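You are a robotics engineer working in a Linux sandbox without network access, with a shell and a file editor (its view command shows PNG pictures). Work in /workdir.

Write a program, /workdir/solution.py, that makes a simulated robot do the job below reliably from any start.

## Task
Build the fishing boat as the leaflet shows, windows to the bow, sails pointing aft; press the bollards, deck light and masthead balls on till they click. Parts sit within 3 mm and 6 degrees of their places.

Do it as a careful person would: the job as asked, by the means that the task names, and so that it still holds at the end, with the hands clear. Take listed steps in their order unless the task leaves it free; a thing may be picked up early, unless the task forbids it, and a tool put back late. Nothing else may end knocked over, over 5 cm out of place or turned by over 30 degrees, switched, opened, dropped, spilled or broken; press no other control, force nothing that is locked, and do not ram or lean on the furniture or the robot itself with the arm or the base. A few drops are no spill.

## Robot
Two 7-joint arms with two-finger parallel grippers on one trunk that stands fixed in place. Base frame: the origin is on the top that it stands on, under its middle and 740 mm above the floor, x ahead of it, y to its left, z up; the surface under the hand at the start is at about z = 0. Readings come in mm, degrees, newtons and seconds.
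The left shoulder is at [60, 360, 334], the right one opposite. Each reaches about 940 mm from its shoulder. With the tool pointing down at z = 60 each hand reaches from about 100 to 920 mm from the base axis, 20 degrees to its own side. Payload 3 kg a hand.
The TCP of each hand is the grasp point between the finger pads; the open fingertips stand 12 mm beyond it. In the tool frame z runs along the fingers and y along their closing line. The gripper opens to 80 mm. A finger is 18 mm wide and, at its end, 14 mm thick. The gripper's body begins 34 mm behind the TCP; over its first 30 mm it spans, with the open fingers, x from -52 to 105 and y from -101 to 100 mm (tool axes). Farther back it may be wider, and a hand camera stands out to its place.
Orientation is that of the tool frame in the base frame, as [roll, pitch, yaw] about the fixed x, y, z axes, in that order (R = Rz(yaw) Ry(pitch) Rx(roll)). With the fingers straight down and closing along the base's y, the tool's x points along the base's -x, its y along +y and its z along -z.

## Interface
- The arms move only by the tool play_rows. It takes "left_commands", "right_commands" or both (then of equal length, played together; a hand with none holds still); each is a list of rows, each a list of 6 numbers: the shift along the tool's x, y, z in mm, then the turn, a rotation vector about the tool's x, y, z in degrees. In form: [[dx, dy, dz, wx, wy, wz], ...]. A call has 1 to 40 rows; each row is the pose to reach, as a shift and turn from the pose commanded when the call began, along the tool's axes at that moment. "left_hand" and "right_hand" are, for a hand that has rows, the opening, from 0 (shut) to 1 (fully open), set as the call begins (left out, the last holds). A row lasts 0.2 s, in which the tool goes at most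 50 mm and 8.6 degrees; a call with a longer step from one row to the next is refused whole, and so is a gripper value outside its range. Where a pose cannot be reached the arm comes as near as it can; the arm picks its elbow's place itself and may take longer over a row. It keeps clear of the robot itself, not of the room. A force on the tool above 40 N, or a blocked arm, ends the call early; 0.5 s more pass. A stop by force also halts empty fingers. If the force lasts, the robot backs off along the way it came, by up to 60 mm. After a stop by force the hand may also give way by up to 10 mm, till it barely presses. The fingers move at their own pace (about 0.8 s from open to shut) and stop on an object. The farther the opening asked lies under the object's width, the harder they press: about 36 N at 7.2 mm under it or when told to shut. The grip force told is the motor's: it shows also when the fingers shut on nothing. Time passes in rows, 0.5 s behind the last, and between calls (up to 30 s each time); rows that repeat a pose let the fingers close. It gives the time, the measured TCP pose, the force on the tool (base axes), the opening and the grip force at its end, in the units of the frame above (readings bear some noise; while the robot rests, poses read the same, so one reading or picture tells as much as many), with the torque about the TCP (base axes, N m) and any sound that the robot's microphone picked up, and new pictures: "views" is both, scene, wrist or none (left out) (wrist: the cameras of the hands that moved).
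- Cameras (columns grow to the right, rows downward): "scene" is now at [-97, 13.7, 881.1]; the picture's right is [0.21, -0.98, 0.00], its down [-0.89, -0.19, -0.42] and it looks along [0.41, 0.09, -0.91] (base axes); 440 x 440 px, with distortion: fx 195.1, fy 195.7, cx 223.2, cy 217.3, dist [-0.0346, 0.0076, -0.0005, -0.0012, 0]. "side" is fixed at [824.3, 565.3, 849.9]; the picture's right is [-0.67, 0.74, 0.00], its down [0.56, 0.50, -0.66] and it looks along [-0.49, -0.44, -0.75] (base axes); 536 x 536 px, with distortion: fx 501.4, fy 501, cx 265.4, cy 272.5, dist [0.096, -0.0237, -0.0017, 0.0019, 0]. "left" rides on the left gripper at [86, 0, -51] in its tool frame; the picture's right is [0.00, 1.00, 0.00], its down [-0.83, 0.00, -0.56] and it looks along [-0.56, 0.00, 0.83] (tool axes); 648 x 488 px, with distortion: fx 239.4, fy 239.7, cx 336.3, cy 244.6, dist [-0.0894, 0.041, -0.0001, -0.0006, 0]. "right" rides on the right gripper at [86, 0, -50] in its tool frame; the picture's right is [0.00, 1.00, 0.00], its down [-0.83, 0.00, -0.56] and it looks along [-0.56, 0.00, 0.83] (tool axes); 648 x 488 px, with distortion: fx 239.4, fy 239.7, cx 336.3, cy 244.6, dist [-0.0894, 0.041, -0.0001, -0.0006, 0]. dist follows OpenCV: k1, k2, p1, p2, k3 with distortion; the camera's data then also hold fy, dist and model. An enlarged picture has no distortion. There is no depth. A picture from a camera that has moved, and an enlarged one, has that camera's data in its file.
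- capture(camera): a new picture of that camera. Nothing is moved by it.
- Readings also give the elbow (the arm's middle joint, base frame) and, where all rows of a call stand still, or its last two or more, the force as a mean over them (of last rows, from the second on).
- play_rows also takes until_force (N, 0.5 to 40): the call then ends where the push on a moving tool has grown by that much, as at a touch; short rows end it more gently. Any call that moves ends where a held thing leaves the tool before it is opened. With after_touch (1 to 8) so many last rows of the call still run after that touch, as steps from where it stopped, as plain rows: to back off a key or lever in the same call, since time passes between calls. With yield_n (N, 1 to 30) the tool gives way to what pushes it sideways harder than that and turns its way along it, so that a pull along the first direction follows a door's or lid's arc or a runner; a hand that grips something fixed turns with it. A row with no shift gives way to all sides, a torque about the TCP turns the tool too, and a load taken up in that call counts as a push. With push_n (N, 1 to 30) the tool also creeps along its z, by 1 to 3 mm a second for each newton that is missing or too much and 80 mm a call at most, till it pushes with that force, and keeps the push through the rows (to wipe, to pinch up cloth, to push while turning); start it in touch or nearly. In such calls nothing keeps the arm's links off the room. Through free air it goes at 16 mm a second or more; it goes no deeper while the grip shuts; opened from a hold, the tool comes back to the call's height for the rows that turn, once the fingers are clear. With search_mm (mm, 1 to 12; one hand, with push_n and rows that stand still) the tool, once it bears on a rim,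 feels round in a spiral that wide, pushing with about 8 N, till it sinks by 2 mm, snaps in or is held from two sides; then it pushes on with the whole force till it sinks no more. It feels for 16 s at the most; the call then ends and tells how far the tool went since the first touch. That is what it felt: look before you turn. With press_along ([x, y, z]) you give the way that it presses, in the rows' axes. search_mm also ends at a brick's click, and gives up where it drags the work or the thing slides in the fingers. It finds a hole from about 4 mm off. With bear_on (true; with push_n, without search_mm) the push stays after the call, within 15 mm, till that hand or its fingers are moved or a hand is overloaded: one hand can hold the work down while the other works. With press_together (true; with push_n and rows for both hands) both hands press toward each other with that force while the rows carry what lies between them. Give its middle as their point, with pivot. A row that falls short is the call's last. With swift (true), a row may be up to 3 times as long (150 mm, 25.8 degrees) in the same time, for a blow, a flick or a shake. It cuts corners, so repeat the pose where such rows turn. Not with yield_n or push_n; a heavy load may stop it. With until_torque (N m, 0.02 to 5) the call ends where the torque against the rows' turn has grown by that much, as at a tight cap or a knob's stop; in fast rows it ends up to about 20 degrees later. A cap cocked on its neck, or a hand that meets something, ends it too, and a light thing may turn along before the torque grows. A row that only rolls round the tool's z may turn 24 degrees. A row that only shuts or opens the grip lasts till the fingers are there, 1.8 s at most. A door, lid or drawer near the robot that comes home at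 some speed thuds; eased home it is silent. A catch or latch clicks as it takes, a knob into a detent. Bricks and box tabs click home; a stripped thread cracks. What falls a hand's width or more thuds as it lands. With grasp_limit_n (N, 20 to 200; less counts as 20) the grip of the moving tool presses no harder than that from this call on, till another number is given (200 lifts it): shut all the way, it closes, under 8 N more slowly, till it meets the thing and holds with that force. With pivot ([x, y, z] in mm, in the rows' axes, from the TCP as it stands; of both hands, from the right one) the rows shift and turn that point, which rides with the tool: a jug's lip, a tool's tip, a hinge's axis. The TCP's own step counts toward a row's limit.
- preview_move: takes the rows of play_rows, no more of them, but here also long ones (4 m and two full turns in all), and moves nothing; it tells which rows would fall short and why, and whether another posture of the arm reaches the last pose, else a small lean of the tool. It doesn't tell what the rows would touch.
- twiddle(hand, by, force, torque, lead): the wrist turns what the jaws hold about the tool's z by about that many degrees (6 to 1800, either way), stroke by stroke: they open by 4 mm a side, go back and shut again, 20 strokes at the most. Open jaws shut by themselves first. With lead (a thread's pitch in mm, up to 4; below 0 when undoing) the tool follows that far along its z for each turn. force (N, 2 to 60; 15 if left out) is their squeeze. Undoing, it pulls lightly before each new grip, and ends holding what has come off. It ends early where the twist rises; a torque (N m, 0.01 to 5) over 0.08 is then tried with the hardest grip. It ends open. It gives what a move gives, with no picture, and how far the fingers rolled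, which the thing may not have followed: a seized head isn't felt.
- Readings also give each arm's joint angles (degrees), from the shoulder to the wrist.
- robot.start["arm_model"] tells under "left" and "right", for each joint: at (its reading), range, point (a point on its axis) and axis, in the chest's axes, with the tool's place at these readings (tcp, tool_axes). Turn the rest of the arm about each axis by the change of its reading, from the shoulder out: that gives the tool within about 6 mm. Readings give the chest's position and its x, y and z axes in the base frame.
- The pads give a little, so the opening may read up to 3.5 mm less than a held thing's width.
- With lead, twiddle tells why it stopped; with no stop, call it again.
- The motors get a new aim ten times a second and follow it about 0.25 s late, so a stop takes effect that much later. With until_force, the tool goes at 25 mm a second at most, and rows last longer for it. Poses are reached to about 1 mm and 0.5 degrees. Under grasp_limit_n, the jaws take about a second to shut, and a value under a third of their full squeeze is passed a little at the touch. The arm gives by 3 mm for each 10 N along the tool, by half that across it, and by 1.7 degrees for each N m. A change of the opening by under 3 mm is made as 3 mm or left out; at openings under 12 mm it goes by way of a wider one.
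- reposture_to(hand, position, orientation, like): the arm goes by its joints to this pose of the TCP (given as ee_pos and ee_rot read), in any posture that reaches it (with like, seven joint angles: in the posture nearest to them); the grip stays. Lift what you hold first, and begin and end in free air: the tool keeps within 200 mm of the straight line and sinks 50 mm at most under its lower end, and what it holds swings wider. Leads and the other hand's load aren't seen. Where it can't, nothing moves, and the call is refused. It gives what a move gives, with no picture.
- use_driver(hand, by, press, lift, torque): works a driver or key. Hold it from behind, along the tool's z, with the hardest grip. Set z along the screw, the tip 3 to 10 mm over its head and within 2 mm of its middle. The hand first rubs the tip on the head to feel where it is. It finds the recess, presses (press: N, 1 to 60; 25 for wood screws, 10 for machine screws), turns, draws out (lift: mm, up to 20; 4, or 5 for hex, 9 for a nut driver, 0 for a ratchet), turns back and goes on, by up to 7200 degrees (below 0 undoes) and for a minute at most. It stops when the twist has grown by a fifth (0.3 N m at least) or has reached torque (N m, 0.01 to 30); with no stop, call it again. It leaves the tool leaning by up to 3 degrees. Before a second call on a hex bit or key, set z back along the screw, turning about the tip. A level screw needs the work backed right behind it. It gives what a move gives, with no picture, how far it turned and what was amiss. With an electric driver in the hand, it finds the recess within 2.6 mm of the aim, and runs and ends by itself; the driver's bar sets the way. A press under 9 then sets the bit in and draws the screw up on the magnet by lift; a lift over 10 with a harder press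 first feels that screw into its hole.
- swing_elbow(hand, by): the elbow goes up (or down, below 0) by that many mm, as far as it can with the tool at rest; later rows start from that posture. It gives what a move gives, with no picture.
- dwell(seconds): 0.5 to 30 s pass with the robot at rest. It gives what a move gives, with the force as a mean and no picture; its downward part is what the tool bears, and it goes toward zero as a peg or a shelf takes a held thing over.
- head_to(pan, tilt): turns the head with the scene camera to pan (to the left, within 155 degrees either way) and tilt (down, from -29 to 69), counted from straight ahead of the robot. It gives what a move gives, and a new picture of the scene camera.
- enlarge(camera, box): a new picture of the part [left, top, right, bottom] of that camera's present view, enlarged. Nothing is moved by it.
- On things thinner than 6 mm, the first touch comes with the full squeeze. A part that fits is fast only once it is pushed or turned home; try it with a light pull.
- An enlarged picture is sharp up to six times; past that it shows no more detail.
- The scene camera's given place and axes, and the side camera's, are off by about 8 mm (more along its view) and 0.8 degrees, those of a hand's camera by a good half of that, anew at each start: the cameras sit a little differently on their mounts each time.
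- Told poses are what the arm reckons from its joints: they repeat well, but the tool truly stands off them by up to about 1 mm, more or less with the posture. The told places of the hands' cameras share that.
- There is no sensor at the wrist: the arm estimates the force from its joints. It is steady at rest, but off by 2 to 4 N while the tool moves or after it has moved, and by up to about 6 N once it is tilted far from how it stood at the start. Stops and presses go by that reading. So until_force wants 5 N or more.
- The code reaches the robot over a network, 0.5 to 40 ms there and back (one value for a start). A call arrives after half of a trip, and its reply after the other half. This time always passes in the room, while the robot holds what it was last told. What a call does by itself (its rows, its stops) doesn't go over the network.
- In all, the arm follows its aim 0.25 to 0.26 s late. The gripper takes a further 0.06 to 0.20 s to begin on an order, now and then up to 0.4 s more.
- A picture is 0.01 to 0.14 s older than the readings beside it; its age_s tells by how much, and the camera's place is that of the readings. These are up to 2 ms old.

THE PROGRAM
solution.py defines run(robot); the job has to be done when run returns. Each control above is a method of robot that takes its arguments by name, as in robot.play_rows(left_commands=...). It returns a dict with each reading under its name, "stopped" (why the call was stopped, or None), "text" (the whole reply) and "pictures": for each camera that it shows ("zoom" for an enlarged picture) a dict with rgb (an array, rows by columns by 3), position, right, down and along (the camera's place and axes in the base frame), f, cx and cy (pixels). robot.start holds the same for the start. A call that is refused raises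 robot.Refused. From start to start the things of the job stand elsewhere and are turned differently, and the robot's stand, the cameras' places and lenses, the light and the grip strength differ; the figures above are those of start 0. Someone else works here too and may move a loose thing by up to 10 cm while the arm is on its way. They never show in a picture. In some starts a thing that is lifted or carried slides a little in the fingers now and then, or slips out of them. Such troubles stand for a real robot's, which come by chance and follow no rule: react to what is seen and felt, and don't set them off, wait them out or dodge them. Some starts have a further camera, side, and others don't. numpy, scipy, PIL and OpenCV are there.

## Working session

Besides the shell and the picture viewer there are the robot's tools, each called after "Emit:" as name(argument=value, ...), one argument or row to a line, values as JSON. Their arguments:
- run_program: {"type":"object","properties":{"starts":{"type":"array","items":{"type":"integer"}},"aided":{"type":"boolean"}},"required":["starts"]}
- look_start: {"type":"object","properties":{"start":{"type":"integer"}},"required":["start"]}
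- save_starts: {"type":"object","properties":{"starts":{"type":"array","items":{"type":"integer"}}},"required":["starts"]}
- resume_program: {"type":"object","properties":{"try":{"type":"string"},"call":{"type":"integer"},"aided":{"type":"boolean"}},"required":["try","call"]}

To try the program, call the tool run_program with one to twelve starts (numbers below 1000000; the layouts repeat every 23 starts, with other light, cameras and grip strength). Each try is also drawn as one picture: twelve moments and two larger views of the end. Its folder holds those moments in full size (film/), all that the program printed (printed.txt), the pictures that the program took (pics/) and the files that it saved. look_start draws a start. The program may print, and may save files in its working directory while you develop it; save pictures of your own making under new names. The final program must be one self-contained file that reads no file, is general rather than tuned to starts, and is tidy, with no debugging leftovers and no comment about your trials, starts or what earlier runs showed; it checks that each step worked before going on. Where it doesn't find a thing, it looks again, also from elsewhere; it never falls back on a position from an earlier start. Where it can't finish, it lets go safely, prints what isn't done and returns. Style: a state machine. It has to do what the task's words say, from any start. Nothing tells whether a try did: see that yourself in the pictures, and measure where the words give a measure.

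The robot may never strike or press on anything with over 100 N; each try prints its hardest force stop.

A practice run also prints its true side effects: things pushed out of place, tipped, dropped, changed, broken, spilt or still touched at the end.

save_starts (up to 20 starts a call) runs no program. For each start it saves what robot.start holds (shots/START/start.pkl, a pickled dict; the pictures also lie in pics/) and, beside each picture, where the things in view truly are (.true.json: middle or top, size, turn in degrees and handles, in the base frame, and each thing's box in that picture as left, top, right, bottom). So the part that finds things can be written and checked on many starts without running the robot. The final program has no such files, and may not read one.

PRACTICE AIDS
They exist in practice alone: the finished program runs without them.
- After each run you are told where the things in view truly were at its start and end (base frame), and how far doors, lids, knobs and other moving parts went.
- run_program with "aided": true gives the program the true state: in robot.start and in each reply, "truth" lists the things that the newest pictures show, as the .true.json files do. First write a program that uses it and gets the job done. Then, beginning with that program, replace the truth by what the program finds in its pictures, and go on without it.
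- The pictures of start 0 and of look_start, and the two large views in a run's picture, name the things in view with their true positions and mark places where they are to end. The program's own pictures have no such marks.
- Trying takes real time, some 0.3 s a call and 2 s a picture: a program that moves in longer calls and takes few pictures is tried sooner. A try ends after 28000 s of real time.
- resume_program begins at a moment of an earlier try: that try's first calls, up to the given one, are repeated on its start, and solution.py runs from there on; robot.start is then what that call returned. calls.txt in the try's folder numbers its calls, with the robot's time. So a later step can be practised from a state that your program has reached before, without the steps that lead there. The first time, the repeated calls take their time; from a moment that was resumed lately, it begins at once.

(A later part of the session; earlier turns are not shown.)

```bash
cd /workdir; cat > /tmp/e.py <<'E'
import sys; sys.path.insert(0,'dev'); from ed import *
sub('src/c_vision.py','''def sweep(view, shape, colours, poses, reach):
    """Slides each pose over the table to where its silhouette has the colours and its surroundings have not.

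    Returns''','''def sweep(view, shape, colours, poses, reach, allowed=None):
    """Slides each pose over the table to where its silhouette has the colours and its surroundings have not.

    allowed(points) tells which points count. Returns''')
sub('src/c_vision.py','''    coloured = view.sample(view.mask(*colours), points)
''','''    coloured = view.sample(view.mask(*colours), points) & (allowed(points) if allowed else True)
''')
sub('src/i_scout.py','''                matches = sweep(view, thing.shape, thing.kind.colours, [frame(at, yaw) for yaw in yaws], reach)
''','''                poses = [frame(at, yaw) for yaw in yaws]
                matches = sweep(view, thing.shape, thing.kind.colours, poses, reach, world.on_table)
''')
E
python3 /tmp/e.py; cat > dev/t_furn.py <<'E'
exec(open('/workdir/dev/ev.py').read())
ims=[]; seen=set()
for run in runs(*A):
    F=Fake(run)
    zs=[c for c in F.c[:12] if c[1]=='enlarge' and c[2].get('camera')=='scene']
    if not zs or run.split('_')[1] in seen: continue
    c=zs[0]
    try: r=with_pics(run,c[0],c[3])
    except Exception as e: continue
    seen.add(run.split('_')[1])
    b=Builder(F); W=b.world
    for k in F.c[1:c[0]]:
        if isinstance(k[3],dict) and 'left_ee_pos' in k[3]:
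            for h in b.hands.values(): h.note(k[3])
    v=b.scout.head_view(r['pictures']['zoom']); LOG.truncate(0); LOG.seek(0)
    ok=b.scout.find_furniture(v)
    L=b.scout.rack_likeness(v)
    _print(run,ok,pp(W.rack.pose)[:-10],[l.split('cover')[1][:17] for l in LOG.getvalue().split('\n') if 'settle' in l],ok and ['%.2f'%L(W.rack.pose@frame(yaw=y)) for y in (0,180)])
E
python3 dev/t_furn.py 23 22 21
```

```text
23_10 False  [' 0.78 share 0.59 ', ' 0.65 share 0.29 '] False
23_12 False  [' 0.82 share 0.45 ', ' 0.57 share 0.32 '] False
23_14 True (304.27 395.39 -0.00 | yaw -67.4 [' 0.74 share 0.72 ', ' 0.64 share 0.32 ', ' 0.80 share 0.78 '] ['0.70', '0.36']
23_21 False  [' 0.83 share 0.66 ', ' 0.58 share 0.29 '] False
23_3 False  [' 0.79 share 0.55 ', ' 0.59 share 0.31 '] False
23_4 True (433.70 331.63 -0.00 | yaw -93.8 [' 0.83 share 0.80 ', ' 0.60 share 0.38 ', ' 0.87 share 0.79 '] ['0.77', '0.38']
23_6 False  [' 0.80 share 0.64 ', ' 0.59 share 0.27 '] False
23_7 True (311.04 412.14 -0.00 | yaw -103.8 [' 0.80 share 0.57 ', ' 0.64 share 0.40 ', ' 0.84 share 0.62 '] ['0.68', '0.39']
23_8 False  [' 0.82 share 0.59 ', ' 0.69 share 0.26 '] False
23_9 False  [' 0.78 share 0.71 ', ' 0.58 share 0.34 '] False
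22_11 True (309.16 484.80 0.00 | yaw -85.9 [' 0.82 share 0.77 ', ' 0.64 share 0.45 ', ' 0.80 share 0.61 '] ['0.75', '0.35']
22_2 True (394.28 449.89 0.00 | yaw -90.8 [' 0.82 share 0.58 ', ' 0.60 share 0.37 ', ' 0.86 share 0.77 '] ['0.76', '0.36']
21_0 False  [' 0.77 share 0.80 ', ' 0.59 share 0.25 '] False
21_1 True (407.37 416.12 0.00 | yaw -89.6 [' 0.83 share 0.78 ', ' 0.59 share 0.42 ', ' 0.90 share 0.80 '] ['0.78', '0.37']
21_5 True (339.47 484.71 -0.00 | yaw -94.4 [' 0.80 share 0.66 ', ' 0.71 share 0.44 ', ' 0.86 share 0.61 '] ['0.71', '0.37']
```

```bash
cd /workdir; cat > /tmp/e.py <<'E'
import sys; sys.path.insert(0,'dev'); from ed import *
sub('src/i_scout.py','''poses, reach, world.on_table)
''','''poses, reach, allowed)
''')
sub('src/i_scout.py','''            at = middle
''','''            at, allowed = middle, None if thing is world.leaflet else world.on_table
''')
E
python3 /tmp/e.py; python3 dev/t_furn.py 23 22 21 | tr -d "'," | cut -c1-150
```

```text
23_10 True (348.13 250.23 -0.00 | yaw -77.3 [ 0.78 share 0.59   0.82 share 0.99   0.88 share 0.77 ] [0.73 0.38]
23_12 True (463.90 344.41 -0.00 | yaw -113.7 [ 0.82 share 0.45   0.86 share 0.43   0.89 share 0.70 ] [0.74 0.40]
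23_14 True (304.27 395.39 -0.00 | yaw -67.4 [ 0.74 share 0.72   0.76 share 0.99   0.80 share 0.78 ] [0.70 0.36]
23_21 True (390.12 321.08 -0.00 | yaw -114.7 [ 0.83 share 0.66   0.82 share 0.64   0.89 share 0.64 ] [0.73 0.44]
23_3 True (279.33 481.25 -0.00 | yaw -66.0 [ 0.79 share 0.55   0.81 share 0.82   0.67 share 0.72 ] [0.77 0.34]
23_4 True (433.70 331.63 -0.00 | yaw -93.8 [ 0.83 share 0.80   0.81 share 0.97   0.87 share 0.79 ] [0.77 0.38]
23_6 True (399.72 449.45 -0.00 | yaw -96.9 [ 0.80 share 0.64   0.80 share 0.69   0.86 share 0.72 ] [0.72 0.35]
23_7 True (311.04 412.14 -0.00 | yaw -103.8 [ 0.80 share 0.57   0.81 share 0.99   0.84 share 0.62 ] [0.68 0.39]
23_8 True (379.94 451.73 -0.00 | yaw -89.3 [ 0.82 share 0.59   0.82 share 0.84   0.88 share 0.61 ] [0.76 0.36]
23_9 True (360.89 405.32 -0.00 | yaw -86.4 [ 0.78 share 0.71   0.80 share 0.39   0.83 share 0.76 ] [0.75 0.34]
22_11 True (309.16 484.80 0.00 | yaw -85.9 [ 0.82 share 0.77   0.83 share 0.99   0.80 share 0.61 ] [0.75 0.35]
22_2 True (394.28 449.89 0.00 | yaw -90.8 [ 0.82 share 0.58   0.81 share 0.81   0.86 share 0.77 ] [0.76 0.36]
21_0 True (434.22 277.34 0.00 | yaw -88.4 [ 0.77 share 0.80   0.79 share 0.82   0.87 share 0.81 ] [0.73 0.40]
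21_1 True (407.37 416.12 0.00 | yaw -89.6 [ 0.83 share 0.78   0.83 share 0.99   0.90 share 0.80 ] [0.78 0.37]
21_5 True (339.47 484.71 -0.00 | yaw -94.4 [ 0.80 share 0.66   0.85 share 0.99   0.86 share 0.61 ] [0.71 0.37]
```

```bash
cd /workdir; cat > /tmp/e.py <<'E'
import sys; sys.path.insert(0,'dev'); from ed import *
sub('src/i_scout.py','''            sighting = settle(view, thing.kind, matches)
''','''            cover, pose = matches[0]
            pose = search(view, thing.shape, [pose @ frame(yaw=yaw) for yaw in span(5, 1)],
                          grid(span(16, 2), span(16, 2), [0.0]))
            sighting = settle(view, thing.kind, [(cover, pose), *matches])
''')
E
python3 /tmp/e.py; python3 dev/t_furn.py 23 22 21 | tr -d "'," | awk '{printf "%s %s %s %s %s | ",$1,$2,$(NF-9),$(NF-6),$(NF-3)}'; sed -n 60,172p src/e_arm.py | grep -n "def \|^class"; grep -n "def \|^[A-Z_]* = " src/a_geometry.py; sed -n '/^def span/,/^$/p' src/a_geometry.py
```

```text
23_10 True 0.79 0.99 0.75 | 23_12 True 0.75 0.73 0.70 | 23_14 True 0.69 0.99 0.78 | 23_21 True 0.75 0.76 0.64 | 23_3 True 0.74 0.83 0.74 | 23_4 True 0.82 0.99 0.74 | 23_6 True 0.70 0.47 0.81 | 23_7 True 0.74 0.99 0.58 | 23_8 True 0.80 0.98 0.79 | 23_9 True 0.73 0.84 0.68 | 22_11 True 0.80 1.00 0.64 | 22_2 True 0.78 0.94 0.71 | 21_0 True 0.80 0.98 0.75 | 21_1 True 0.78 1.00 0.74 | 21_5 True 0.72 0.99 0.60 | 3:def finger_poses(opening):
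7:def turns(axis, degrees):
18:def tool_pose(xyz, yaw, tilt=0.0):
23:class Arm:
26:    def __init__(self, name, start):
36:    def opened(self, opening):
42:    def centres(self, q, spheres):
51:    def links(self, q):
63:    def tool(self, q):
67:    def slack(self, q):
72:    def postures(self, poses, step=4.0):
99:    def follow(self, q, poses):
3:UP = np.array([0.0, 0.0, 1.0])
6:def frame(xyz=(0, 0, 0), yaw=0.0, rotation=None):
15:def spin(degrees):
20:def spin_of(rotation):
25:def nudge(six):
30:def nudges(sixes):
37:def six_of(pose):
42:def shifted(pose, by):
47:def inverse(pose):
51:def carry(pose, points):
56:def unit(vectors):
61:def wrap(degrees, period=360.0):
65:def yaw_of(pose):
69:def lean_of(pose):
74:def gap(a, b):
79:def angle(a, b):
84:def grid(*axes):
88:def span(reach, step):
def span(reach, step):
    """Values from -reach to reach that include zero."""
    count = int(math.ceil(reach / step - 1e-9))
    return np.arange(-count, count + 1) * float(step)
```

```bash
cd /workdir; cat > /tmp/e.py <<'E'
import sys; sys.path.insert(0,'dev'); from ed import *
between('src/i_scout.py','    def measure_grip(self, hand, pressed=False):','    def measure_seat(','''    def measure_grip(self, hand, pressed=False):
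        """Looks at the held part, since it may have sagged or swung between the pads, or been pressed up.

        A small part that has slid towards the camera looks much as if it had sagged, which is far likelier.
        """
        view, part = self.close_view(hand, hand.load), hand.load
        shape, before = part.shape, part.pose
        pads = view.tool @ PAD_MIDDLE
        level = unit(np.cross(pads[:3, 1], UP))
        pads[:3, :3] = np.c_[level, pads[:3, 1], np.cross(level, pads[:3, 1])]
        size, lever = min(shape.radius / 40, 1) ** 2, max(0.4, shape.radius / 45)
        slides = grid(span(8 * size, 0.5), [0], span(5, 0.5) + (4.5 if pressed else -3))
        spread = (0.4 * size, 0.5, 0.4, 0.5 * size, size, (0.01, 2, 0.5)[len(part.kind.widths) * bool(part.kind.period)])

        def moved(pose, x):
            return pads @ nudge(x) @ inverse(pads) @ pose

        def fitted(pose, widths):
            x, share = fit([(view, shape)], lambda y: [inverse(view.pose) @ moved(pose, y)], spread, widths)
            return share, moved(pose, x)

        share, best = fitted(before, (4, 3, 2))
        to_beat = max(share + 0.08, 0.4)
        fits = [(best, share)]
        for swing in sorted(span(28, 7) if size > 0.4 else [0], key=abs):
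            swings = swing + span(min(20 * size, 3.5), 1 / lever)
            odds = 1 / (1 + 0.04 * np.hypot(slides[:, 0] / size, 0.5 * slides[:, 2]))
            poses = [moved(before, [0, 0, 0, 0, each, 0]) for each in swings]
            share, pose = fitted(search(view, shape, poses, slides @ pads[:3, :3].T, odds), (6, 4, 3, 2))
            fits.append((pose, share))
            if share - abs(swing) / 400 > to_beat:
                best, to_beat = pose, share - abs(swing) / 400
        hand.grip = inverse(best) @ view.tool
        hand.stand(view.tool)
        return fits

''')
E
python3 /tmp/e.py; sed -i "s/for x in f\[:3\]/for x in f/" dev/t_mg2.py; python3 dev/t_mg2.py 21 23 2>&1 | cut -c1-140| tail -50
```

```text
23_21 368 deck light d [-1.6 -0.1 -1.7] lean 0.3/3 0.87 0.87
23_21 373 deck light d [-2.4 -0.5 -2.3] lean 0.4/2 0.63 0.63
23_3 177 orange fish lo d [ 5.7  0.1 -1.7] lean 23.8/1 0.38 0.38 0.44 0.45 0.43 0.40 0.52 0.28 0.49 0.17
23_3 199 teal fish load d [ 0.2 -6.8 -8.6] lean 32.6/1 0.58 0.58 0.52 0.47 0.31 0.43 0.29 0.42 0.39 0.85
23_3 385 deck light d [-0.2 -0.7 -5.6] lean 0.1/4 0.16 0.38
23_6 217 teal fish load d [ 0.  -8.8 -7.1] lean 32.6/0 0.63 0.62 0.41 0.59 0.30 0.45 0.42 0.35 0.47 0.81
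23_6 223 teal fish load d [ 0.4 -8.4 -6.8] lean 32.7/0 0.63 0.61 0.33 0.60 0.33 0.46 0.35 0.37 0.37 0.82
23_6 228 teal fish load d [-0.6 -8.8 -6.4] lean 32.6/0 0.62 0.58 0.41 0.58 0.33 0.45 0.36 0.35 0.49 0.81
23_6 235 teal fish load d [-0.4 -8.3 -6. ] lean 32.8/0 0.62 0.61 0.43 0.59 0.32 0.47 0.34 0.33 0.45 0.81
23_6 240 teal fish load d [-0.1 -8.7 -6.4] lean 32.7/0 0.63 0.62 0.40 0.62 0.33 0.44 0.37 0.36 0.49 0.83
23_6 246 teal fish load d [-0.6 -8.9 -7. ] lean 32.8/0 0.63 0.61 0.47 0.62 0.35 0.47 0.33 0.38 0.39 0.83
23_6 251 teal fish load d [ 0.2 -8.5 -6.7] lean 32.7/0 0.64 0.61 0.43 0.64 0.34 0.46 0.42 0.37 0.49 0.82
23_6 257 teal fish load d [ 0.3 -8.4 -6.2] lean 32.9/0 0.63 0.61 0.48 0.64 0.32 0.43 0.33 0.37 0.42 0.81
23_6 262 teal fish load d [ 0.3 -8.3 -6.4] lean 32.7/0 0.63 0.61 0.45 0.59 0.37 0.47 0.36 0.37 0.36 0.82
23_6 268 teal fish load d [-0.6 -8.  -6.1] lean 32.9/0 0.62 0.62 0.48 0.60 0.37 0.45 0.36 0.38 0.46 0.79
23_6 273 teal fish load d [ 0.5 -8.  -6.3] lean 32.7/0 0.63 0.61 0.43 0.59 0.32 0.46 0.35 0.35 0.39 0.82
23_6 280 teal fish load d [ 0.  -0.7  0.3] lean 5.7/9 0.37 0.51 0.57 0.35 0.46 0.36 0.19 0.36 0.30 0.46
23_6 287 teal fish load d [-0.7 -0.6  0.9] lean 0.1/8 0.55 0.55 0.49 0.36 0.50 0.32 0.39 0.37 0.21 0.39
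23_6 299 teal fish load d [-0.1 -0.6  1.2] lean 0.2/8 0.53 0.54 0.50 0.37 0.48 0.33 0.40 0.37 0.21 0.39
23_6 303 teal fish load d [-0.1 -0.3  1.1] lean 0.2/7 0.55 0.55 0.49 0.52 0.27 0.36 0.31 0.37 0.30 0.39
23_6 312 teal fish load d [ 0.5 -1.2  0.8] lean 0.6/8 0.56 0.56 0.44 0.48 0.23 0.43 0.25 0.39 0.33 0.34
23_6 317 teal fish load d [ 0.4 -1.   0.7] lean 0.1/8 0.55 0.47 0.55 0.57 0.30 0.33 0.29 0.35 0.34 0.42
23_6 324 teal fish load d [ 0.2 -0.7  1.4] lean 0.1/8 0.56 0.56 0.45 0.44 0.22 0.37 0.26 0.34 0.33 0.36
23_6 329 teal fish load d [ 0.4 -0.3  1.4] lean 0.2/8 0.56 0.56 0.58 0.57 0.53 0.36 0.30 0.39 0.34 0.44
23_6 336 teal fish load d [ 0.3 -0.4  1.2] lean 0.3/7 0.55 0.55 0.41 0.46 0.25 0.39 0.24 0.37 0.25 0.32
23_6 341 teal fish load d [ 0.  -0.6  1.4] lean 0.3/7 0.57 0.50 0.52 0.54 0.51 0.33 0.31 0.38 0.42 0.42
23_6 349 teal fish load d [-0.1 -0.8  1. ] lean 0.6/7 0.58 0.58 0.48 0.50 0.25 0.38 0.21 0.37 0.27 0.36
23_6 360 teal fish load d [ 0.5 -1.5  0.9] lean 0.3/8 0.56 0.56 0.50 0.32 0.56 0.33 0.39 0.25 0.21 0.49
23_6 369 teal fish load d [ 0.3 -0.4  1.6] lean 0.1/8 0.56 0.56 0.51 0.36 0.57 0.34 0.36 0.23 0.24 0.36
23_6 375 teal fish load d [ 0.2 -0.8  1. ] lean 0.1/7 0.58 0.58 0.57 0.34 0.56 0.36 0.22 0.38 0.23 0.35
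23_6 382 teal fish load d [ 0.3 -0.7  1. ] lean 0.1/7 0.57 0.57 0.58 0.43 0.53 0.31 0.23 0.34 0.22 0.33
23_6 395 teal fish load d [ 0.  -1.3  1. ] lean 0.2/8 0.56 0.56 0.55 0.34 0.56 0.35 0.20 0.31 0.23 0.35
23_6 405 teal fish load d [-0.4  1.8  1. ] lean 0.2/7 0.57 0.52 0.46 0.45 0.40 0.36 0.30 0.34 0.26 0.57
23_6 411 teal fish load d [-0.2  1.8  0.1] lean 0.2/8 0.51 0.49 0.52 0.36 0.55 0.38 0.39 0.33 0.23 0.45
23_6 419 teal fish load d [ 0.3  1.  -0.1] lean 7.2/16 0.26 0.37 0.47 0.37 0.46 0.31 0.30 0.27 0.32 0.26
23_7 207 orange fish lo d [-0.   0.4 -2. ] lean 10.9/0 0.25 0.40 0.27 0.43 0.38 0.47 0.31 0.33 0.34 0.44
23_7 211 orange fish lo d [-0.8 -0.1  1.8] lean 3.9/0 0.36 0.38 0.34 0.46 0.37 0.30 0.39 0.29 0.23 0.42
23_7 235 teal fish load d [-0.2 -1.8  0.7] lean 3.3/0 0.28 0.53 0.30 0.42 0.33 0.36 0.31 0.41 0.31 0.39
23_7 249 teal fish load d [ 0.1 -2.7 -0.6] lean 0.4/7 0.23 0.29 0.26 0.30 0.29 0.31 0.19 0.34 0.22 0.29
23_7 259 teal fish load d [ 0.3  2.2 -1.4] lean 30.8/17 0.18 0.33 0.29 0.43 0.27 0.45 0.23 0.43 0.26 0.53
23_7 265 teal fish load d [ 0.6 -1.6  3.4] lean 11.4/18 0.25 0.38 0.33 0.48 0.19 0.47 0.18 0.47 0.22 0.50
23_7 367 cabin roof d [ 0.5 -3.1  0.2] lean 1.1/1 0.25 0.62 0.33 0.41 0.39 0.27 0.25 0.27 0.26 0.21
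23_7 371 cabin roof d [ 0.4 -2.4  0.4] lean 0.3/1 0.69 0.68 0.45 0.51 0.36 0.27 0.29 0.27 0.27 0.35
23_7 380 cabin roof d [ 1.5 -2.3  0.1] lean 0.4/1 0.67 0.77 0.49 0.34 0.26 0.24 0.30 0.26 0.28 0.37
23_7 418 deck light d [ 0.8  0.1 -2.2] lean 0.2/1 0.27 0.37
23_7 422 deck light d [ 0.4 -0.3 -2.3] lean 0.3/0 0.31 0.34
23_7 438 deck light d [ 1.1 -0.1 -3. ] lean 4.8/1 0.24 0.43
23_8 224 teal fish load d [ 0.2 -4.6 -7.7] lean 30.4/0 0.56 0.62 0.55 0.53 0.27 0.49 0.27 0.38 0.35 0.73
23_8 230 teal fish load d [ 0.3 -3.7 -8.1] lean 27.8/2 0.53 0.53 0.39 0.47 0.38 0.42 0.34 0.63 0.42 0.71
351 281s
```

```bash
cd /workdir; python3 - <<'E'
import re
old=open('bak/src_9/i_scout.py').read(); new=open('src/i_scout.py').read()
a='    def measure_grip(self, hand, pressed=False):'; b='    def measure_seat('
new=new[:new.index(a)]+old[old.index(a):old.index(b)]+new[new.index(b):]
open('src/i_scout.py','w').write(new)
E
cat > dev/t_crate.py <<'E'
exec(open('/workdir/dev/ev.py').read())
# crates on the table, seen on the way down: pose from the later triangulation
V=[]
for run in runs('23_10','23_12','23_14','23_21','23_3','23_8'):
    L=looks(run)
    for k,e in enumerate(L):
        if e['state']=='take' and 'fish' in e.get('part','') and L[k-1]['state']=='approach' and L[k+1]['state']=='take':
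            vs=[]
            for f in L[k-1:k+2]:
                b,h,v=stage(f); p=b.by[e['part']]; v.screens=b.world.screens([p]); vs.append(v)
            P=_tri(vs,p,p.pose); V.append((run,e['part'],vs,P))
pickle.dump([(r,n,[v.call for v in vs],P) for r,n,vs,P in V],open('/workdir/dev/crates.pkl','wb'))
def fish(dx,z,r,half,y0=0): 
    return [carry(frame([x,y0,z],rotation=spin([90,0,0])),lathe([(r,-half),(r,half)])) for x in (-dx,0,dx)]
S=Shape([block(32,43.5,0,24),],[rectangle(28.6,40.3,24)])
ims=[]
for run,n,vs,P in V[:8:2]:
    for v in vs[::2]: ims.append(crop(v,S,[P],390,f'{run} {v.call}',.55))
sheet(ims,4); _print(len(V))
E
python3 dev/t_crate.py
```

```text
14
```

View /workdir/v/a.png

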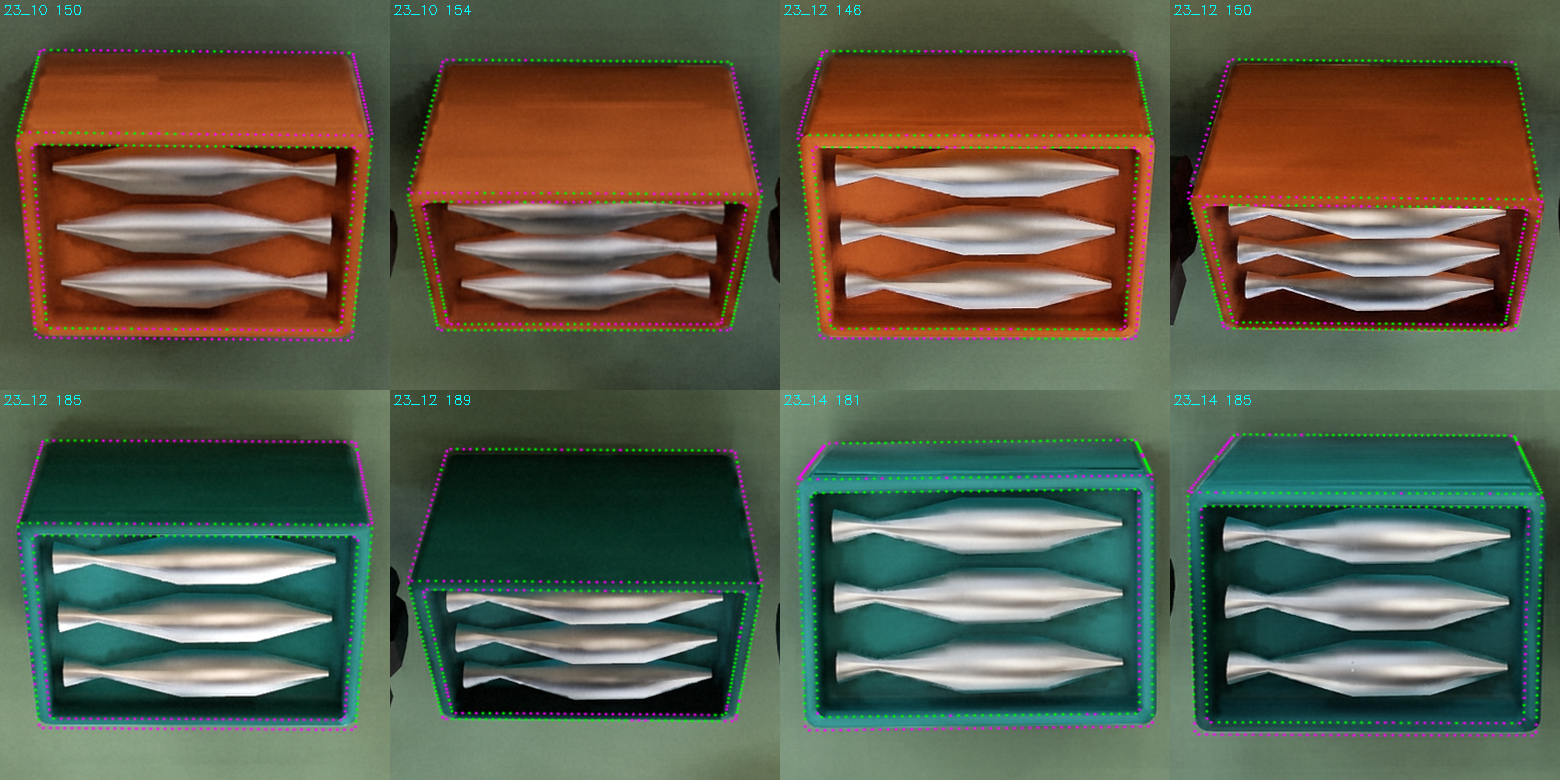

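```bash
cd /workdir; cat > /tmp/e.py <<'E'
import sys; sys.path.insert(0,'dev'); from ed import *
sub('src/d_kit.py','''    return Kind(Shape([block(32, 43.5, 0, 24)], [rectangle(28.6, 40.3, 24)]), (colour, "white"), 180,
                (44, 32), (19, 22), (0, 24))
''','''    corner = circle(1.8, 0, count=12)[:4, :2] + [14.1, 20]
    outline = np.concatenate([corner, corner[::-1] * [-1, 1], -corner, corner[::-1] * [1, -1]])
    return Kind(Shape([prism(outline, 0, 24)], [rectangle(28.6, 40.3, 24)]), (colour, "white"), 180,
                (44, 32), (19, 22), (0, 24), pegged=False)
''')
sub('src/d_kit.py','''    clicks: bool = False
''','''    clicks: bool = False
    pegged: bool = True             # a peg or socket keeps it upright on the boat
''')
between('src/i_scout.py','    def measure_fitted(self, views, step):','def calibrate(','''    def measure_fitted(self, views, step):
        """Fits a part on the boat to the pictures: in its seat, unless it clearly stands proud, turned or tipped."""
        part, kind = self.world.parts[step], step.kind
        seat, shape = aligned(kind, self.world.seat(step), part.pose), kind.shape
        yaws, heights = span(180 if kind.period == 360 else 0, 3), np.arange(0, min(step.slide, 25) + 2, 0.5)
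        odds = 1 / (1 + np.hypot(0.01 * heights, np.minimum(0.004 * np.abs(yaws), 0.05)[:, None]))
        poses = [seat, search(views[-1], shape, [seat @ frame(yaw=yaw) for yaw in yaws], np.outer(heights, UP), odds)]
        for axis in () if kind.pegged else circle(1, 0, count=4):
            tipped = [frame(rotation=spin(axis * lean)) for lean in range(7, 21, 2)]
            tipped = [seat @ shifted(pose, -carry(pose, shape.corners)[:, 2].min() * UP) for pose in tipped]
            poses.append(search(views[-1], shape, tipped, np.outer(span(4, 0.5), seat[:3, :3] @ np.cross(axis, UP))))
        sightings = []
        for pose in poses:
            pose, _ = refine(views, shape, pose, (0.4, 0.4, 0.5, 0.4, 0.4, 2 if kind.period else 0))
            shares = [refine([view], shape, pose, (0.4, 0.4, 0.2, 0, 0, 0), (4, 2))[1] for view in views]
            shown = [len(Sight(view, shape, inverse(view.pose) @ pose).points) + 1e-3 for view in views]
            sightings.append(Sighting(kind, pose, coverage(views, kind, pose), np.average(shares, weights=shown)))
        best = max(sightings, key=lambda sighting: sighting.score + 0.15 * (sighting is sightings[0]))
        part.put(faced(views, part, best.pose), self.world.hull)
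        return best


''')
E
python3 /tmp/e.py; cat > dev/t_fit2.py <<'E'
# measure_fitted replayed on recorded looks, against the truth
exec(open('/workdir/dev/ev.py').read())
words=[a for a in A if a.isalpha()]
for run in runs(*[a for a in A if a[0].isdigit()]):
    L=looks(run); vs=[]; out=[]
    for k,e in enumerate(L):
        if e['state']!='check' or 'close_view' not in e['caller']: continue
        if words and not any(w in e['step'] for w in words): continue
        b,h,v=stage(e); st=b.step; p=b.world.parts[st]; v.screens=b.world.screens([p])
        vs=[*vs,v] if 'look_from_abeam' in e['caller'] else [v]
        r=b.scout.measure_fitted(vs,st); m=carry(p.pose,p.shape.middle)
        t=min(truth_at(run,e['call']),key=lambda t:np.linalg.norm(np.subtract(t['centre'],m)))
        out.append(f"{e['call']}{'+'*(len(vs)-1)} {st.name[:4]} c{r.cover:.2f} s{r.share:.2f} h{p.local[2,3]-st.seat[2]:.1f} l{lean_of(p.local):.0f}/{t['tilt']}")
    _print(run,' | '.join(out))
E
python3 dev/t_fit2.py 21 23 fish; python3 dev/t_fit2.py 21 23 collar light boll ball
```

```text
21_0 176 oran c0.96 s0.63 h-0.2 l0/0 | 222 teal c0.91 s0.59 h0.4 l0/0
21_1 212 oran c0.94 s0.65 h-0.3 l0/0 | 234 teal c0.92 s0.66 h-0.4 l0/0
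21_2 
21_4 
21_5 179 oran c0.96 s0.59 h-0.2 l0/0 | 231 teal c0.89 s0.64 h-0.3 l0/0
21_9 188 oran c0.97 s0.66 h-0.0 l0/0 | 223 teal c0.89 s0.54 h0.2 l0/0
23_10 168 oran c0.93 s0.41 h-0.0 l0/0 | 191 teal c0.87 s0.65 h-0.4 l0/0
23_12 164 oran c0.94 s0.46 h-0.0 l0/0 | 205 teal c0.93 s0.75 h-0.2 l0/0
23_14 177 oran c0.94 s0.53 h0.0 l0/0 | 200 teal c0.89 s0.57 h-0.3 l0/0
23_21 176 oran c0.92 s0.54 h-0.1 l0/0 | 201 teal c0.96 s0.65 h-0.2 l0/0
23_3 182 oran c0.96 s0.61 h-0.1 l0/0 | 204 teal c0.91 s0.63 h-0.3 l0/0
23_4 191 oran c0.97 s0.71 h-0.1 l0/0 | 235 teal c0.89 s0.54 h0.0 l0/0
23_6 197 oran c0.94 s0.55 h0.2 l0/0
23_7 221 oran c0.97 s0.65 h-0.2 l0/0 | 268 teal c0.91 s0.55 h5.2 l19/18 | 271+ teal c0.92 s0.39 h-0.0 l0/18
23_8 192 oran c0.97 s0.67 h-0.3 l0/0 | 235 teal c0.90 s0.67 h-0.5 l0/0
23_9 
21_0 120 port c0.75 s0.70 h0.3 l0/1 | 153 star c0.81 s0.88 h0.2 l0/1 | 385 deck c0.40 s0.56 h-0.0 l0/8 | 390+ deck c0.50 s0.45 h-0.0 l0/8 | 767 mast c0.49 s0.62 h0.1 l0/0 | 869 fore c0.60 s0.24 h-0.0 l1/3 | 872+ fore c0.60 s0.15 h-0.0 l1/3 | 890 fore c0.57 s0.10 h-0.0 l1/2 | 893+ fore c0.58 s0.09 h-0.0 l1/2 | 925 aft  c0.51 s0.31 h0.0 l0/1 | 939 aft  c0.59 s0.15 h0.0 l0/1 | 942+ aft  c0.59 s0.15 h0.0 l0/1
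21_1 121 port c0.78 s0.68 h0.1 l0/0 | 161 star c0.29 s0.15 h-0.0 l0/0 | 164+ star c0.31 s0.09 h-0.0 l0/0 | 186 star c0.31 s0.08 h0.0 l0/0 | 189+ star c0.32 s0.06 h-0.0 l0/0 | 377 deck c0.55 s0.64 h-0.0 l0/2 | 507 mast c0.80 s0.64 h-0.0 l0/0 | 600 fore c0.00 s0.33 h-0.0 l0/2
21_2 
21_4 107 port c0.80 s0.70 h0.3 l0/0
21_5 116 port c0.84 s0.70 h0.4 l0/0 | 154 star c0.62 s0.67 h-0.0 l0/0 | 387 deck c0.43 s0.95 h0.0 l0/0 | 532 mast c0.70 s0.59 h-0.0 l0/0 | 635 fore c0.00 s0.09 h-0.0 l0/2 | 638+ fore c0.00 s0.11 h0.0 l0/2 | 675 fore c0.00 s0.14 h-0.0 l0/2 | 678+ fore c0.00 s0.10 h-0.0 l0/2 | 723 fore c0.00 s0.34 h-0.0 l0/2
21_9 135 port c0.82 s0.73 h0.3 l0/1 | 164 star c0.85 s0.69 h0.4 l0/0 | 368 deck c0.53 s0.76 h0.1 l0/0
23_10 481 mast c0.60 s0.61 h-0.2 l0/0
23_12 505 mast c0.59 s0.56 h-0.2 l0/0
23_14 512 mast c0.34 s0.58 h-0.0 l0/0 | 517+ mast c0.47 s0.40 h-0.0 l0/0
23_21 569 mast c0.00 s0.00 h-0.0 l0/0 | 574+ mast c0.70 s0.51 h-0.3 l0/0
23_3 388 deck c0.58 s0.73 h-0.0 l0/4
23_4 
23_6 
23_7 132 port c0.75 s0.47 h-0.1 l0/0 | 441 deck c0.59 s0.33 h-0.0 l0/1 | 445+ deck c0.44 s0.14 h-0.0 l0/1
23_8 
23_9 
```

```bash
cd /workdir; cat > /tmp/e.py <<'E'
import sys; sys.path.insert(0,'dev'); from ed import *
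S='src/i_scout.py'
sub(S,'''def examine(view, kind, point, reach, tumbled=False):
    """The best Sighting of a part of that kind whose middle is seen about where the point is."""
    best, pixel = None, view.project(point)
    for rest, period in kind.rests if tumbled else kind.rests[:1 + kind.topples]:
        at = view.ground(pixel, carry(rest, kind.shape.middle)[2]) * [1, 1, 0]
''','''def examine(view, kind, point, reach, tumbled=False, floor=0.0):
    """The best Sighting of a part of that kind that rests on that floor, its middle seen about where the point is."""
    best, pixel = None, view.project(point)
    for rest, period in kind.rests if tumbled else kind.rests[:1 + kind.topples]:
        at = [*view.ground(pixel, floor + carry(rest, kind.shape.middle)[2])[:2], floor]
''')
sub(S,'''RAKE = 1.4 ''','''SPOT_HEIGHT = 12.0                  # how high over its floor the middle of an unknown part is taken to be
RAKE = 1.4 ''')
sub(S,'''        self.head_correction = np.eye(4)

''','''        self.lost = set()                               # the steps whose parts have gone missing
        self.head_correction = np.eye(4)

''')
sub(S,'''        left = left[~screened(4000 * UP, self.cells[left], world.screens(), 8)]
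''','''        laden = [*world.riders(world.hull), *world.riders(world.rack)] if self.missing() else []
        left = left[~screened(4000 * UP, self.cells[left], world.screens(laden), 8)]
''')
sub(S,'''    def forget_moved(''','''    def missing(self):
        """The steps whose parts have been lost and not found again."""
        return [step for step in STEPS if step in self.lost and self.world.parts[step].pose is None]

    def forget_moved(''')
between(S,'    def spots(self, view):','    def wide(self, hand):','''    def patches(self, view, foreign, floor, counts):
        """A halved picture's patches of a part's size, of the floor's points that count: (point, radius)."""
        where = np.argwhere(foreign)
        points = view.ground(2.0 * where[:, ::-1], floor + SPOT_HEIGHT * bool(floor))
        rays = points - view.eye
        asked = np.linalg.norm(rays[:, :2], axis=1) < -1.6 * rays[:, 2]
        asked[asked] = counts(points[asked])
        asked[asked] = view.shows(points[asked], self.world.screens(), 3.5)
        foreign[tuple(where.T)] = asked
        labels, count = ndimage.label(ndimage.binary_dilation(foreign))
        found = []
        for label in range(1, count + 1):
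            pixels = 2.0 * np.argwhere(foreign & (labels == label))[:, ::-1]
            points = view.ground(pixels, floor + SPOT_HEIGHT)
            point = (points.min(0) + points.max(0)) / 2
            pixel = 2 * (point - view.eye) @ view.pose[:3, 2] / view.focal[0]
            breadth = pixel + 4 * np.sqrt(abs(np.linalg.eigvalsh(np.cov(points[:, :2].T, bias=True))[0]))
            radius = np.linalg.norm(points - point, axis=1).max()
            if len(points) * pixel ** 2 > 45 and breadth > 7 and radius < 95 and view.within(pixels, 6).all():
                found.append((point, radius))
        return sorted(found, key=lambda spot: -spot[1])

    def spots(self, view):
        """What may be a part: on the table, anything unknown; on the boat and the rack, a lost part's colour."""
        world = self.world
        found = self.patches(view, ~view.mask("table")[::2, ::2], 0.0, lambda points: world.on_table(points, 8))
        for step, (thing, floor) in itertools.product(self.missing(), ((world.hull, DECK), (world.rack, RACK_TOP))):
            coloured = ndimage.binary_opening(view.mask(step.kind.colours[0]), np.ones((4, 4)))[::2, ::2]
            found += self.patches(view, coloured, floor, lambda points, under=thing: screened(
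                4000 * UP, points - (SPOT_HEIGHT + 4) * UP, [(under.shape, under.pose)], -2))
        return found

    def identify(self, hand, point, radius):
        """Looks closely at a spot, and notes the part that lies there; tells whether there was one."""
        view, floor = hand.look(point, 1.1 * radius + 12), round(point[2] - SPOT_HEIGHT)
        view.screens = self.world.screens([*self.loose(hand), *self.world.clutter])
        around = point + grid(span(radius + 2, 1), span(radius + 2, 1), [0.0])
        around = around[view.shows(around, self.world.screens(self.world.clutter))]
        kinds = [step.kind for step in self.missing()] if floor else [part.kind for part in self.loose(hand)]
        sightings = [examine(view, kind, point, 6 + max(0.4 * kind.shape.radius, radius - 0.7 * kind.shape.radius),
                             kind in self.tumbled, floor)
                     for kind in dict.fromkeys(kinds) if view.sample(view.mask(kind.colours[0]), around).sum() > 25]
        best = max(sightings, key=lambda sighting: sighting.score, default=None)
        if best is None or not best.credible or (best.share < 0.45 if floor else ringed(view, best) < 0.6):
            return False

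        def doubt(part):
            """It is the part known to lie there, else a missing one, else the nearest, which has been moved."""
            return 12 if part.pose is None else gap(part.pose, best.pose)

        part = min((part for part in self.loose(hand) if part.kind is best.kind), key=doubt)
        if doubt(part) < 140:
            part.put(faced([view], part, best.pose))
        return doubt(part) < 140

    def look_at_pegs(self, hand, wide):
        """Looks whether a lost part has dropped on to its peg on the rack or on the boat."""
        world = self.world
        for step in self.missing():
            part, homes = world.parts[step], [(world.hull.pose @ frame(step.seat), world.hull)]
            for home, parent in homes + ([(world.rack.pose @ frame(step.racked), world.rack)] if step.racked else []):
                top = carry(home, [part.shape.high * UP])
                if part.pose is None and np.linalg.norm(top - wide.eye) < 450 and wide.shows(top, margin=15)[0]:
                    part.put(home, parent)
                    sighting = self.measure_fitted([self.close_view(hand, part, 30)], step, home)
                    if not sighting.credible or sighting.share < 0.45:
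                        part.local = part.parent = None

''')
sub(S,'''        tried = list(self.strangers)
''','''        self.look_at_pegs(hand, view)
        tried = list(self.strangers)
''')
sub(S,'''            sighting = examine(view, part.kind, carry(part.pose, part.shape.middle), 12, part.kind in self.tumbled)
''','''            lowest = carry(part.pose, part.shape.corners)[:, 2].min()
            sighting = examine(view, part.kind, carry(part.pose, part.shape.middle), 12, part.kind in self.tumbled,
                               min((0.0, RACK_TOP, DECK), key=lambda floor: abs(floor - lowest)))
''')
sub(S,'''    def measure_fitted(self, views, step):
        """Fits a part on the boat to the pictures: in its seat, unless it clearly stands proud, turned or tipped."""
        part, kind = self.world.parts[step], step.kind
        seat, shape = aligned(kind, self.world.seat(step), part.pose), kind.shape
''','''    def measure_fitted(self, views, step, seat):
        """Fits a part to the pictures: in that seat, unless it clearly stands proud, turned or tipped."""
        part, kind, shape = self.world.parts[step], step.kind, step.kind.shape
        seat = aligned(kind, seat, part.pose)
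''')
sub(S,'''        for axis in () if kind.pegged''','''        poses += [part.pose] * (len(views) > 1)
        for axis in () if kind.pegged''')
sub(S,'''        part.put(faced(views, part, best.pose), self.world.hull)
''','''        part.put(faced(views, part, best.pose), part.parent)
''')
P='src/g_plan.py'
sub(P,'span(0.3 * side[2], 8)','span(0.3 * side[2] - 4, 8)')
sub(P,'''        costs[some] += self.hand_costs(poses[some], targets.heights[some], hold["width"] + RELEASE_PLAY, [part])
''','''        costs[some] += self.hand_costs(poses[some], targets.heights[some], hold["width"] + RELEASE_PLAY, [part])
        some = costs < limit
        costs[some] += np.where(self.hand_room(poses[some], 0, hold["width"], [part]) < -0.5, np.inf, 0)
''')
B='src/j_builder.py'
sub(B,'''TOLERANCES = (2.5, 4.0)     # how proud (mm) and how turned (degrees) a fitted part may look''','''TOLERANCES = (2.5, 4.0, 5.0)    # how proud (mm), how turned and how tipped (degrees) a fitted part may look''')
sub(B,'''        self.unchecked = False      # its part has been let go on the boat
        self.pushes = 0             # how often the fingertips have pressed on it since
''','''        self.setbacks = 0           # how often the held part's way had to be planned anew
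        self.rejected = False       # the step's part is on the boat, but has to be taken and set on again
        self.pushes = 0             # how often the fingertips have pressed on it
        self.felt = False           # they have felt how high it stands
''')
sub(B,'''        part.local = part.parent = None
        self.hints''','''        part.local = part.parent = None
        self.rejected, self.pushes, self.felt = False, 0, False
        self.scout.lost |= {step for step in self.todo if self.world.parts[step] is part}
        self.hints''')
sub(B,'''            self.transfer.place = None
            return State.CARRY
        if self.unchecked:
''','''            self.transfer.place = None
            self.setbacks += 1
            return State.CARRY
        if self.world.parts[self.step].parent is self.world.hull and not self.rejected:
''')
sub(B,'''            raise Blocked("the part didn't come free")
''','''            raise Blocked("the part didn't come free")
        self.setbacks = 0
''')
sub(B,'''            self.replan_place([self.planner.seats(self.step), self.free_spots()][transfer.targets.aside:])
''','''            seats, spots = self.planner.seats(self.step), self.free_spots()
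            anew = self.setbacks > 1 and not self.step.racked
            self.replan_place([spots] if transfer.targets.aside else [spots, seats] if anew else [seats, spots])
''')
sub(B,'''        """Brings the held part over its target, and looks how it sits in the fingers."""
''','''        """Brings the held part over its target, and looks how it sits in the fingers.

        A part that has twice failed to go on is rather set aside, to be gripped anew.
        """
''')
sub(B,'''        self.unchecked, self.pushes = True, 0
''','''        self.rejected, self.pushes, self.felt = False, 0, False
''')
between(B,'    def push_home(self):','    def look_from_abeam(','''    def push_home(self):
        """Presses the part on with the shut fingertips, which also feel how high it stands."""
        part = self.part
        self.pushes += 1
        hand = self.go_best(lambda arm, idle: self.planner.prod(arm, part, idle))
        if hand:
            self.hand = hand
            hand.release(0)
            self.scout.track(self.scout.wide(hand), self.world.hull)
            hand.dive()
            hand.clicked = False
            top, tip = part.shape.high * UP, FINGERTIP * UP
            hand.glide(shifted(hand.pose, carry(part.pose, top + 5 * UP) - carry(hand.pose, tip)), 5, until_force=7)
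            hand.tare()
            hand.press(FIRM_PRESS if part.kind.clicks else GENTLE_PRESS, 13)
            if part.kind.clicks:
                part.put(shifted(part.pose, (carry(hand.pose, tip) - carry(part.pose, top)) * UP), self.world.hull)
                self.felt = True
            hand.withdraw()
        return State.CHECK

    def faults(self):
        """How far the step's part stands proud of its seat, and by how much it is turned and tipped."""
        local, period = self.part.local, self.part.kind.period
        return np.array([local[2, 3] - self.step.seat[2], period and abs(wrap(yaw_of(local), period)), lean_of(local)])

''')
between(B,'    def inspect(self):','    def free_hands(self):','''    def inspect(self):
        """Measures the part on the boat, from a second side if one picture leaves doubt; tells whether it is there."""
        step, part = self.step, self.part
        views = [self.scout.close_view(self.hand, part, 14)]
        sighting = self.scout.measure_fitted(views, step, self.world.seat(step))
        if step.kind.clicks and sighting.cover > 0.4:
            return True
        unsure = step.kind.windows and facing(views, step.kind, part.pose) < 0.3
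        if unsure or not sighting.credible or (self.faults() > TOLERANCES).any():
            view = self.look_from_abeam(part, 200)
            sighting = self.scout.measure_fitted([*views, view], step, self.world.seat(step)) if view else sighting
        return sighting.cover > 0.25 and (step.kind.clicks or sighting.share > 0.3)

    def check(self):
        """A part is in place once it has clicked, or is seen or felt there. Else it is pressed, retaken or sought."""
        step, part = self.step, self.part
        if not (step.kind.clicks and self.hand.clicked):
            if not (self.faults()[0] > -3.5 if self.felt else self.inspect()):
                return self.miss(part, part.pose[:3, 3], 150.0)
            proud, turned, tipped = self.faults() > TOLERANCES
            if self.pushes < 2 and (proud or tipped or step.kind.clicks):
                return State.PUSH_HOME
            if turned or tipped or self.faults()[0] > (2.5 if self.felt else 5):
                self.rejected = True
                return State.PLAN
        part.local = frame(step.seat, yaw_of(part.local))
        self.todo.pop(0)
        self.attempts = 0
        self.world.forget_refusals()
        return State.PLAN

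''')
sub('dev/tail.py',"lambda r,s,h,st:f'{len(h)} cover","lambda r,s,h,st,*a:f'{len(h)} cover")
sub('dev/t_fit2.py','r=b.scout.measure_fitted(vs,st);','p.local=last if len(vs)>1 else p.local; r=b.scout.measure_fitted(vs,st,b.world.seat(st)); last=p.local;')
E
python3 /tmp/e.py; grep -n "unchecked" src/*.py dev/tail.py; python3 dev/t_fit2.py 23_7 23_10 fish; cat dev/p2.py | head -40
```

```text
23_7 221 oran c0.97 s0.65 h-0.2 l0/0 | 268 teal c0.91 s0.55 h5.2 l19/18 | 271+ teal c0.92 s0.39 h-0.0 l0/18
23_10 168 oran c0.93 s0.41 h-0.0 l0/0 | 191 teal c0.87 s0.65 h-0.4 l0/0
import sys; A=sys.argv[1:]; sys.argv=['x']; exec(open('/workdir/dev/replay.py').read().split("if __name__")[0])
import io
LOG=io.StringIO()
class R: n=0
REC=R
def load(n):
    d=json.loads(open(rundir(n)+'/snaps.jsonl').readline())
    b=Builder(Fake(n)); restore(b.world,d); W=b.world
    if int(n.split('_')[0])<13: W.table[:,1]=W.table[:,1]
    for h in b.hands.values(): W.postures[h.arm]=np.array(d['hands'][h.name]['q']); W.openings[h.arm]=80
    b.scout.bare[:]=True
    return b
def routes(b,T):
    W=b.world; part=T.part
    h=b.hands[T.pick.arm]; o=W.other(h.arm)
    r0=find_route(W,o,T.idle,b.hands[o].spheres()); W.postures[o]=T.idle
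    W.openings[h.arm]=T.hold['opening']
    r1=find_route(W,h.arm,T.pick.posture,h.spheres())
    W.postures[h.arm]=T.pick.posture; h.load=part; h.grip=T.hold['grip']; part.parent=None; h.stand(shifted(T.pick.pose,APPROACH*UP)); W.openings[h.arm]=T.hold['width']
    r2=find_route(W,h.arm,T.place.posture,h.spheres(),[part]); h.load=None
    W.postures[h.arm]=T.place.posture
    return ' '.join('NOROUTE' if x is None else str(len(x)) for x in (r0,r1,r2))
def offline(n,only=None):
    b=load(n); W=b.world; tries=0; t00=time.time()
    if only: b.cramped={}
    while b.todo:
        t0=time.time(); T=None
        if not only or only in b.step.name:
            T=b.next_transfer()
            dt=time.time()-t0; t0=time.time()
            msg=routes(b,T)+' %.1fs'%(time.time()-t0) if T else ''
            if VERB or not T or T.targets.aside or 'NOR' in msg or T.cost>19 or dt>25: _print(n,b.step.name[:14].ljust(14),tr(T) if VERB else tr(T).split(' q ')[0],'%.1fs'%dt,msg,flush=True)
        if T and T.targets.aside and tries<6: T.part.put(T.targets.poses[T.place.index]); b.cramped.pop(T.part,None); tries+=1; continue
        tries=0; W.parts[b.step].put(W.hull.pose@frame(b.step.seat),W.hull); b.todo.pop(0)
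    _print(n,'total %.0fs'%(time.time()-t00),flush=True)
VERB=0
if __name__=='__main__':
    only=None
    for a in A:
        if a=='v': VERB=1
```

```bash
cd /workdir; cat > dev/t.py <<'E'
import sys
src=open('/workdir/dev/t_fit2.py').read().replace("words=","""_S=Sighting; ALL=[]
def Sighting(*a): s=_S(*a); ALL.append(s); return s
words=""",1).replace("""out.append(f"{e['call']}""","""out.append('%d %s %.2f/%.2f'%(e['call'],'+'*(len(vs)-1),ALL[0].score,max(s.score for s in ALL[2:]))); ALL.clear(); (f"{e['call']}""")
exec(src)
E
python3 dev/t.py 21 23 fish | tr '\n' ';'
```

```text
21_0 176  1.59/1.46 | 222  1.50/1.54;21_1 212  1.60/1.35 | 234  1.58/1.40;21_2 ;21_4 ;21_5 179  1.55/1.44 | 231  1.53/1.43;21_9 188  1.64/1.41 | 223  1.43/1.47;23_10 168  1.35/1.44 | 191  1.51/1.28;23_12 164  1.41/1.42 | 205  1.68/1.36;23_14 177  1.47/1.42 | 200  1.46/1.38;23_21 176  1.46/1.40 | 201  1.61/1.49;23_3 182  1.57/1.56 | 204  1.55/1.47;23_4 191  1.67/1.31 | 235  1.43/1.47;23_6 197  1.49/1.49;23_7 221  1.62/1.51 | 268  1.20/1.46 | 271 + 1.31/1.34;23_8 192  1.64/1.40 | 235  1.57/1.32;23_9 ;
```

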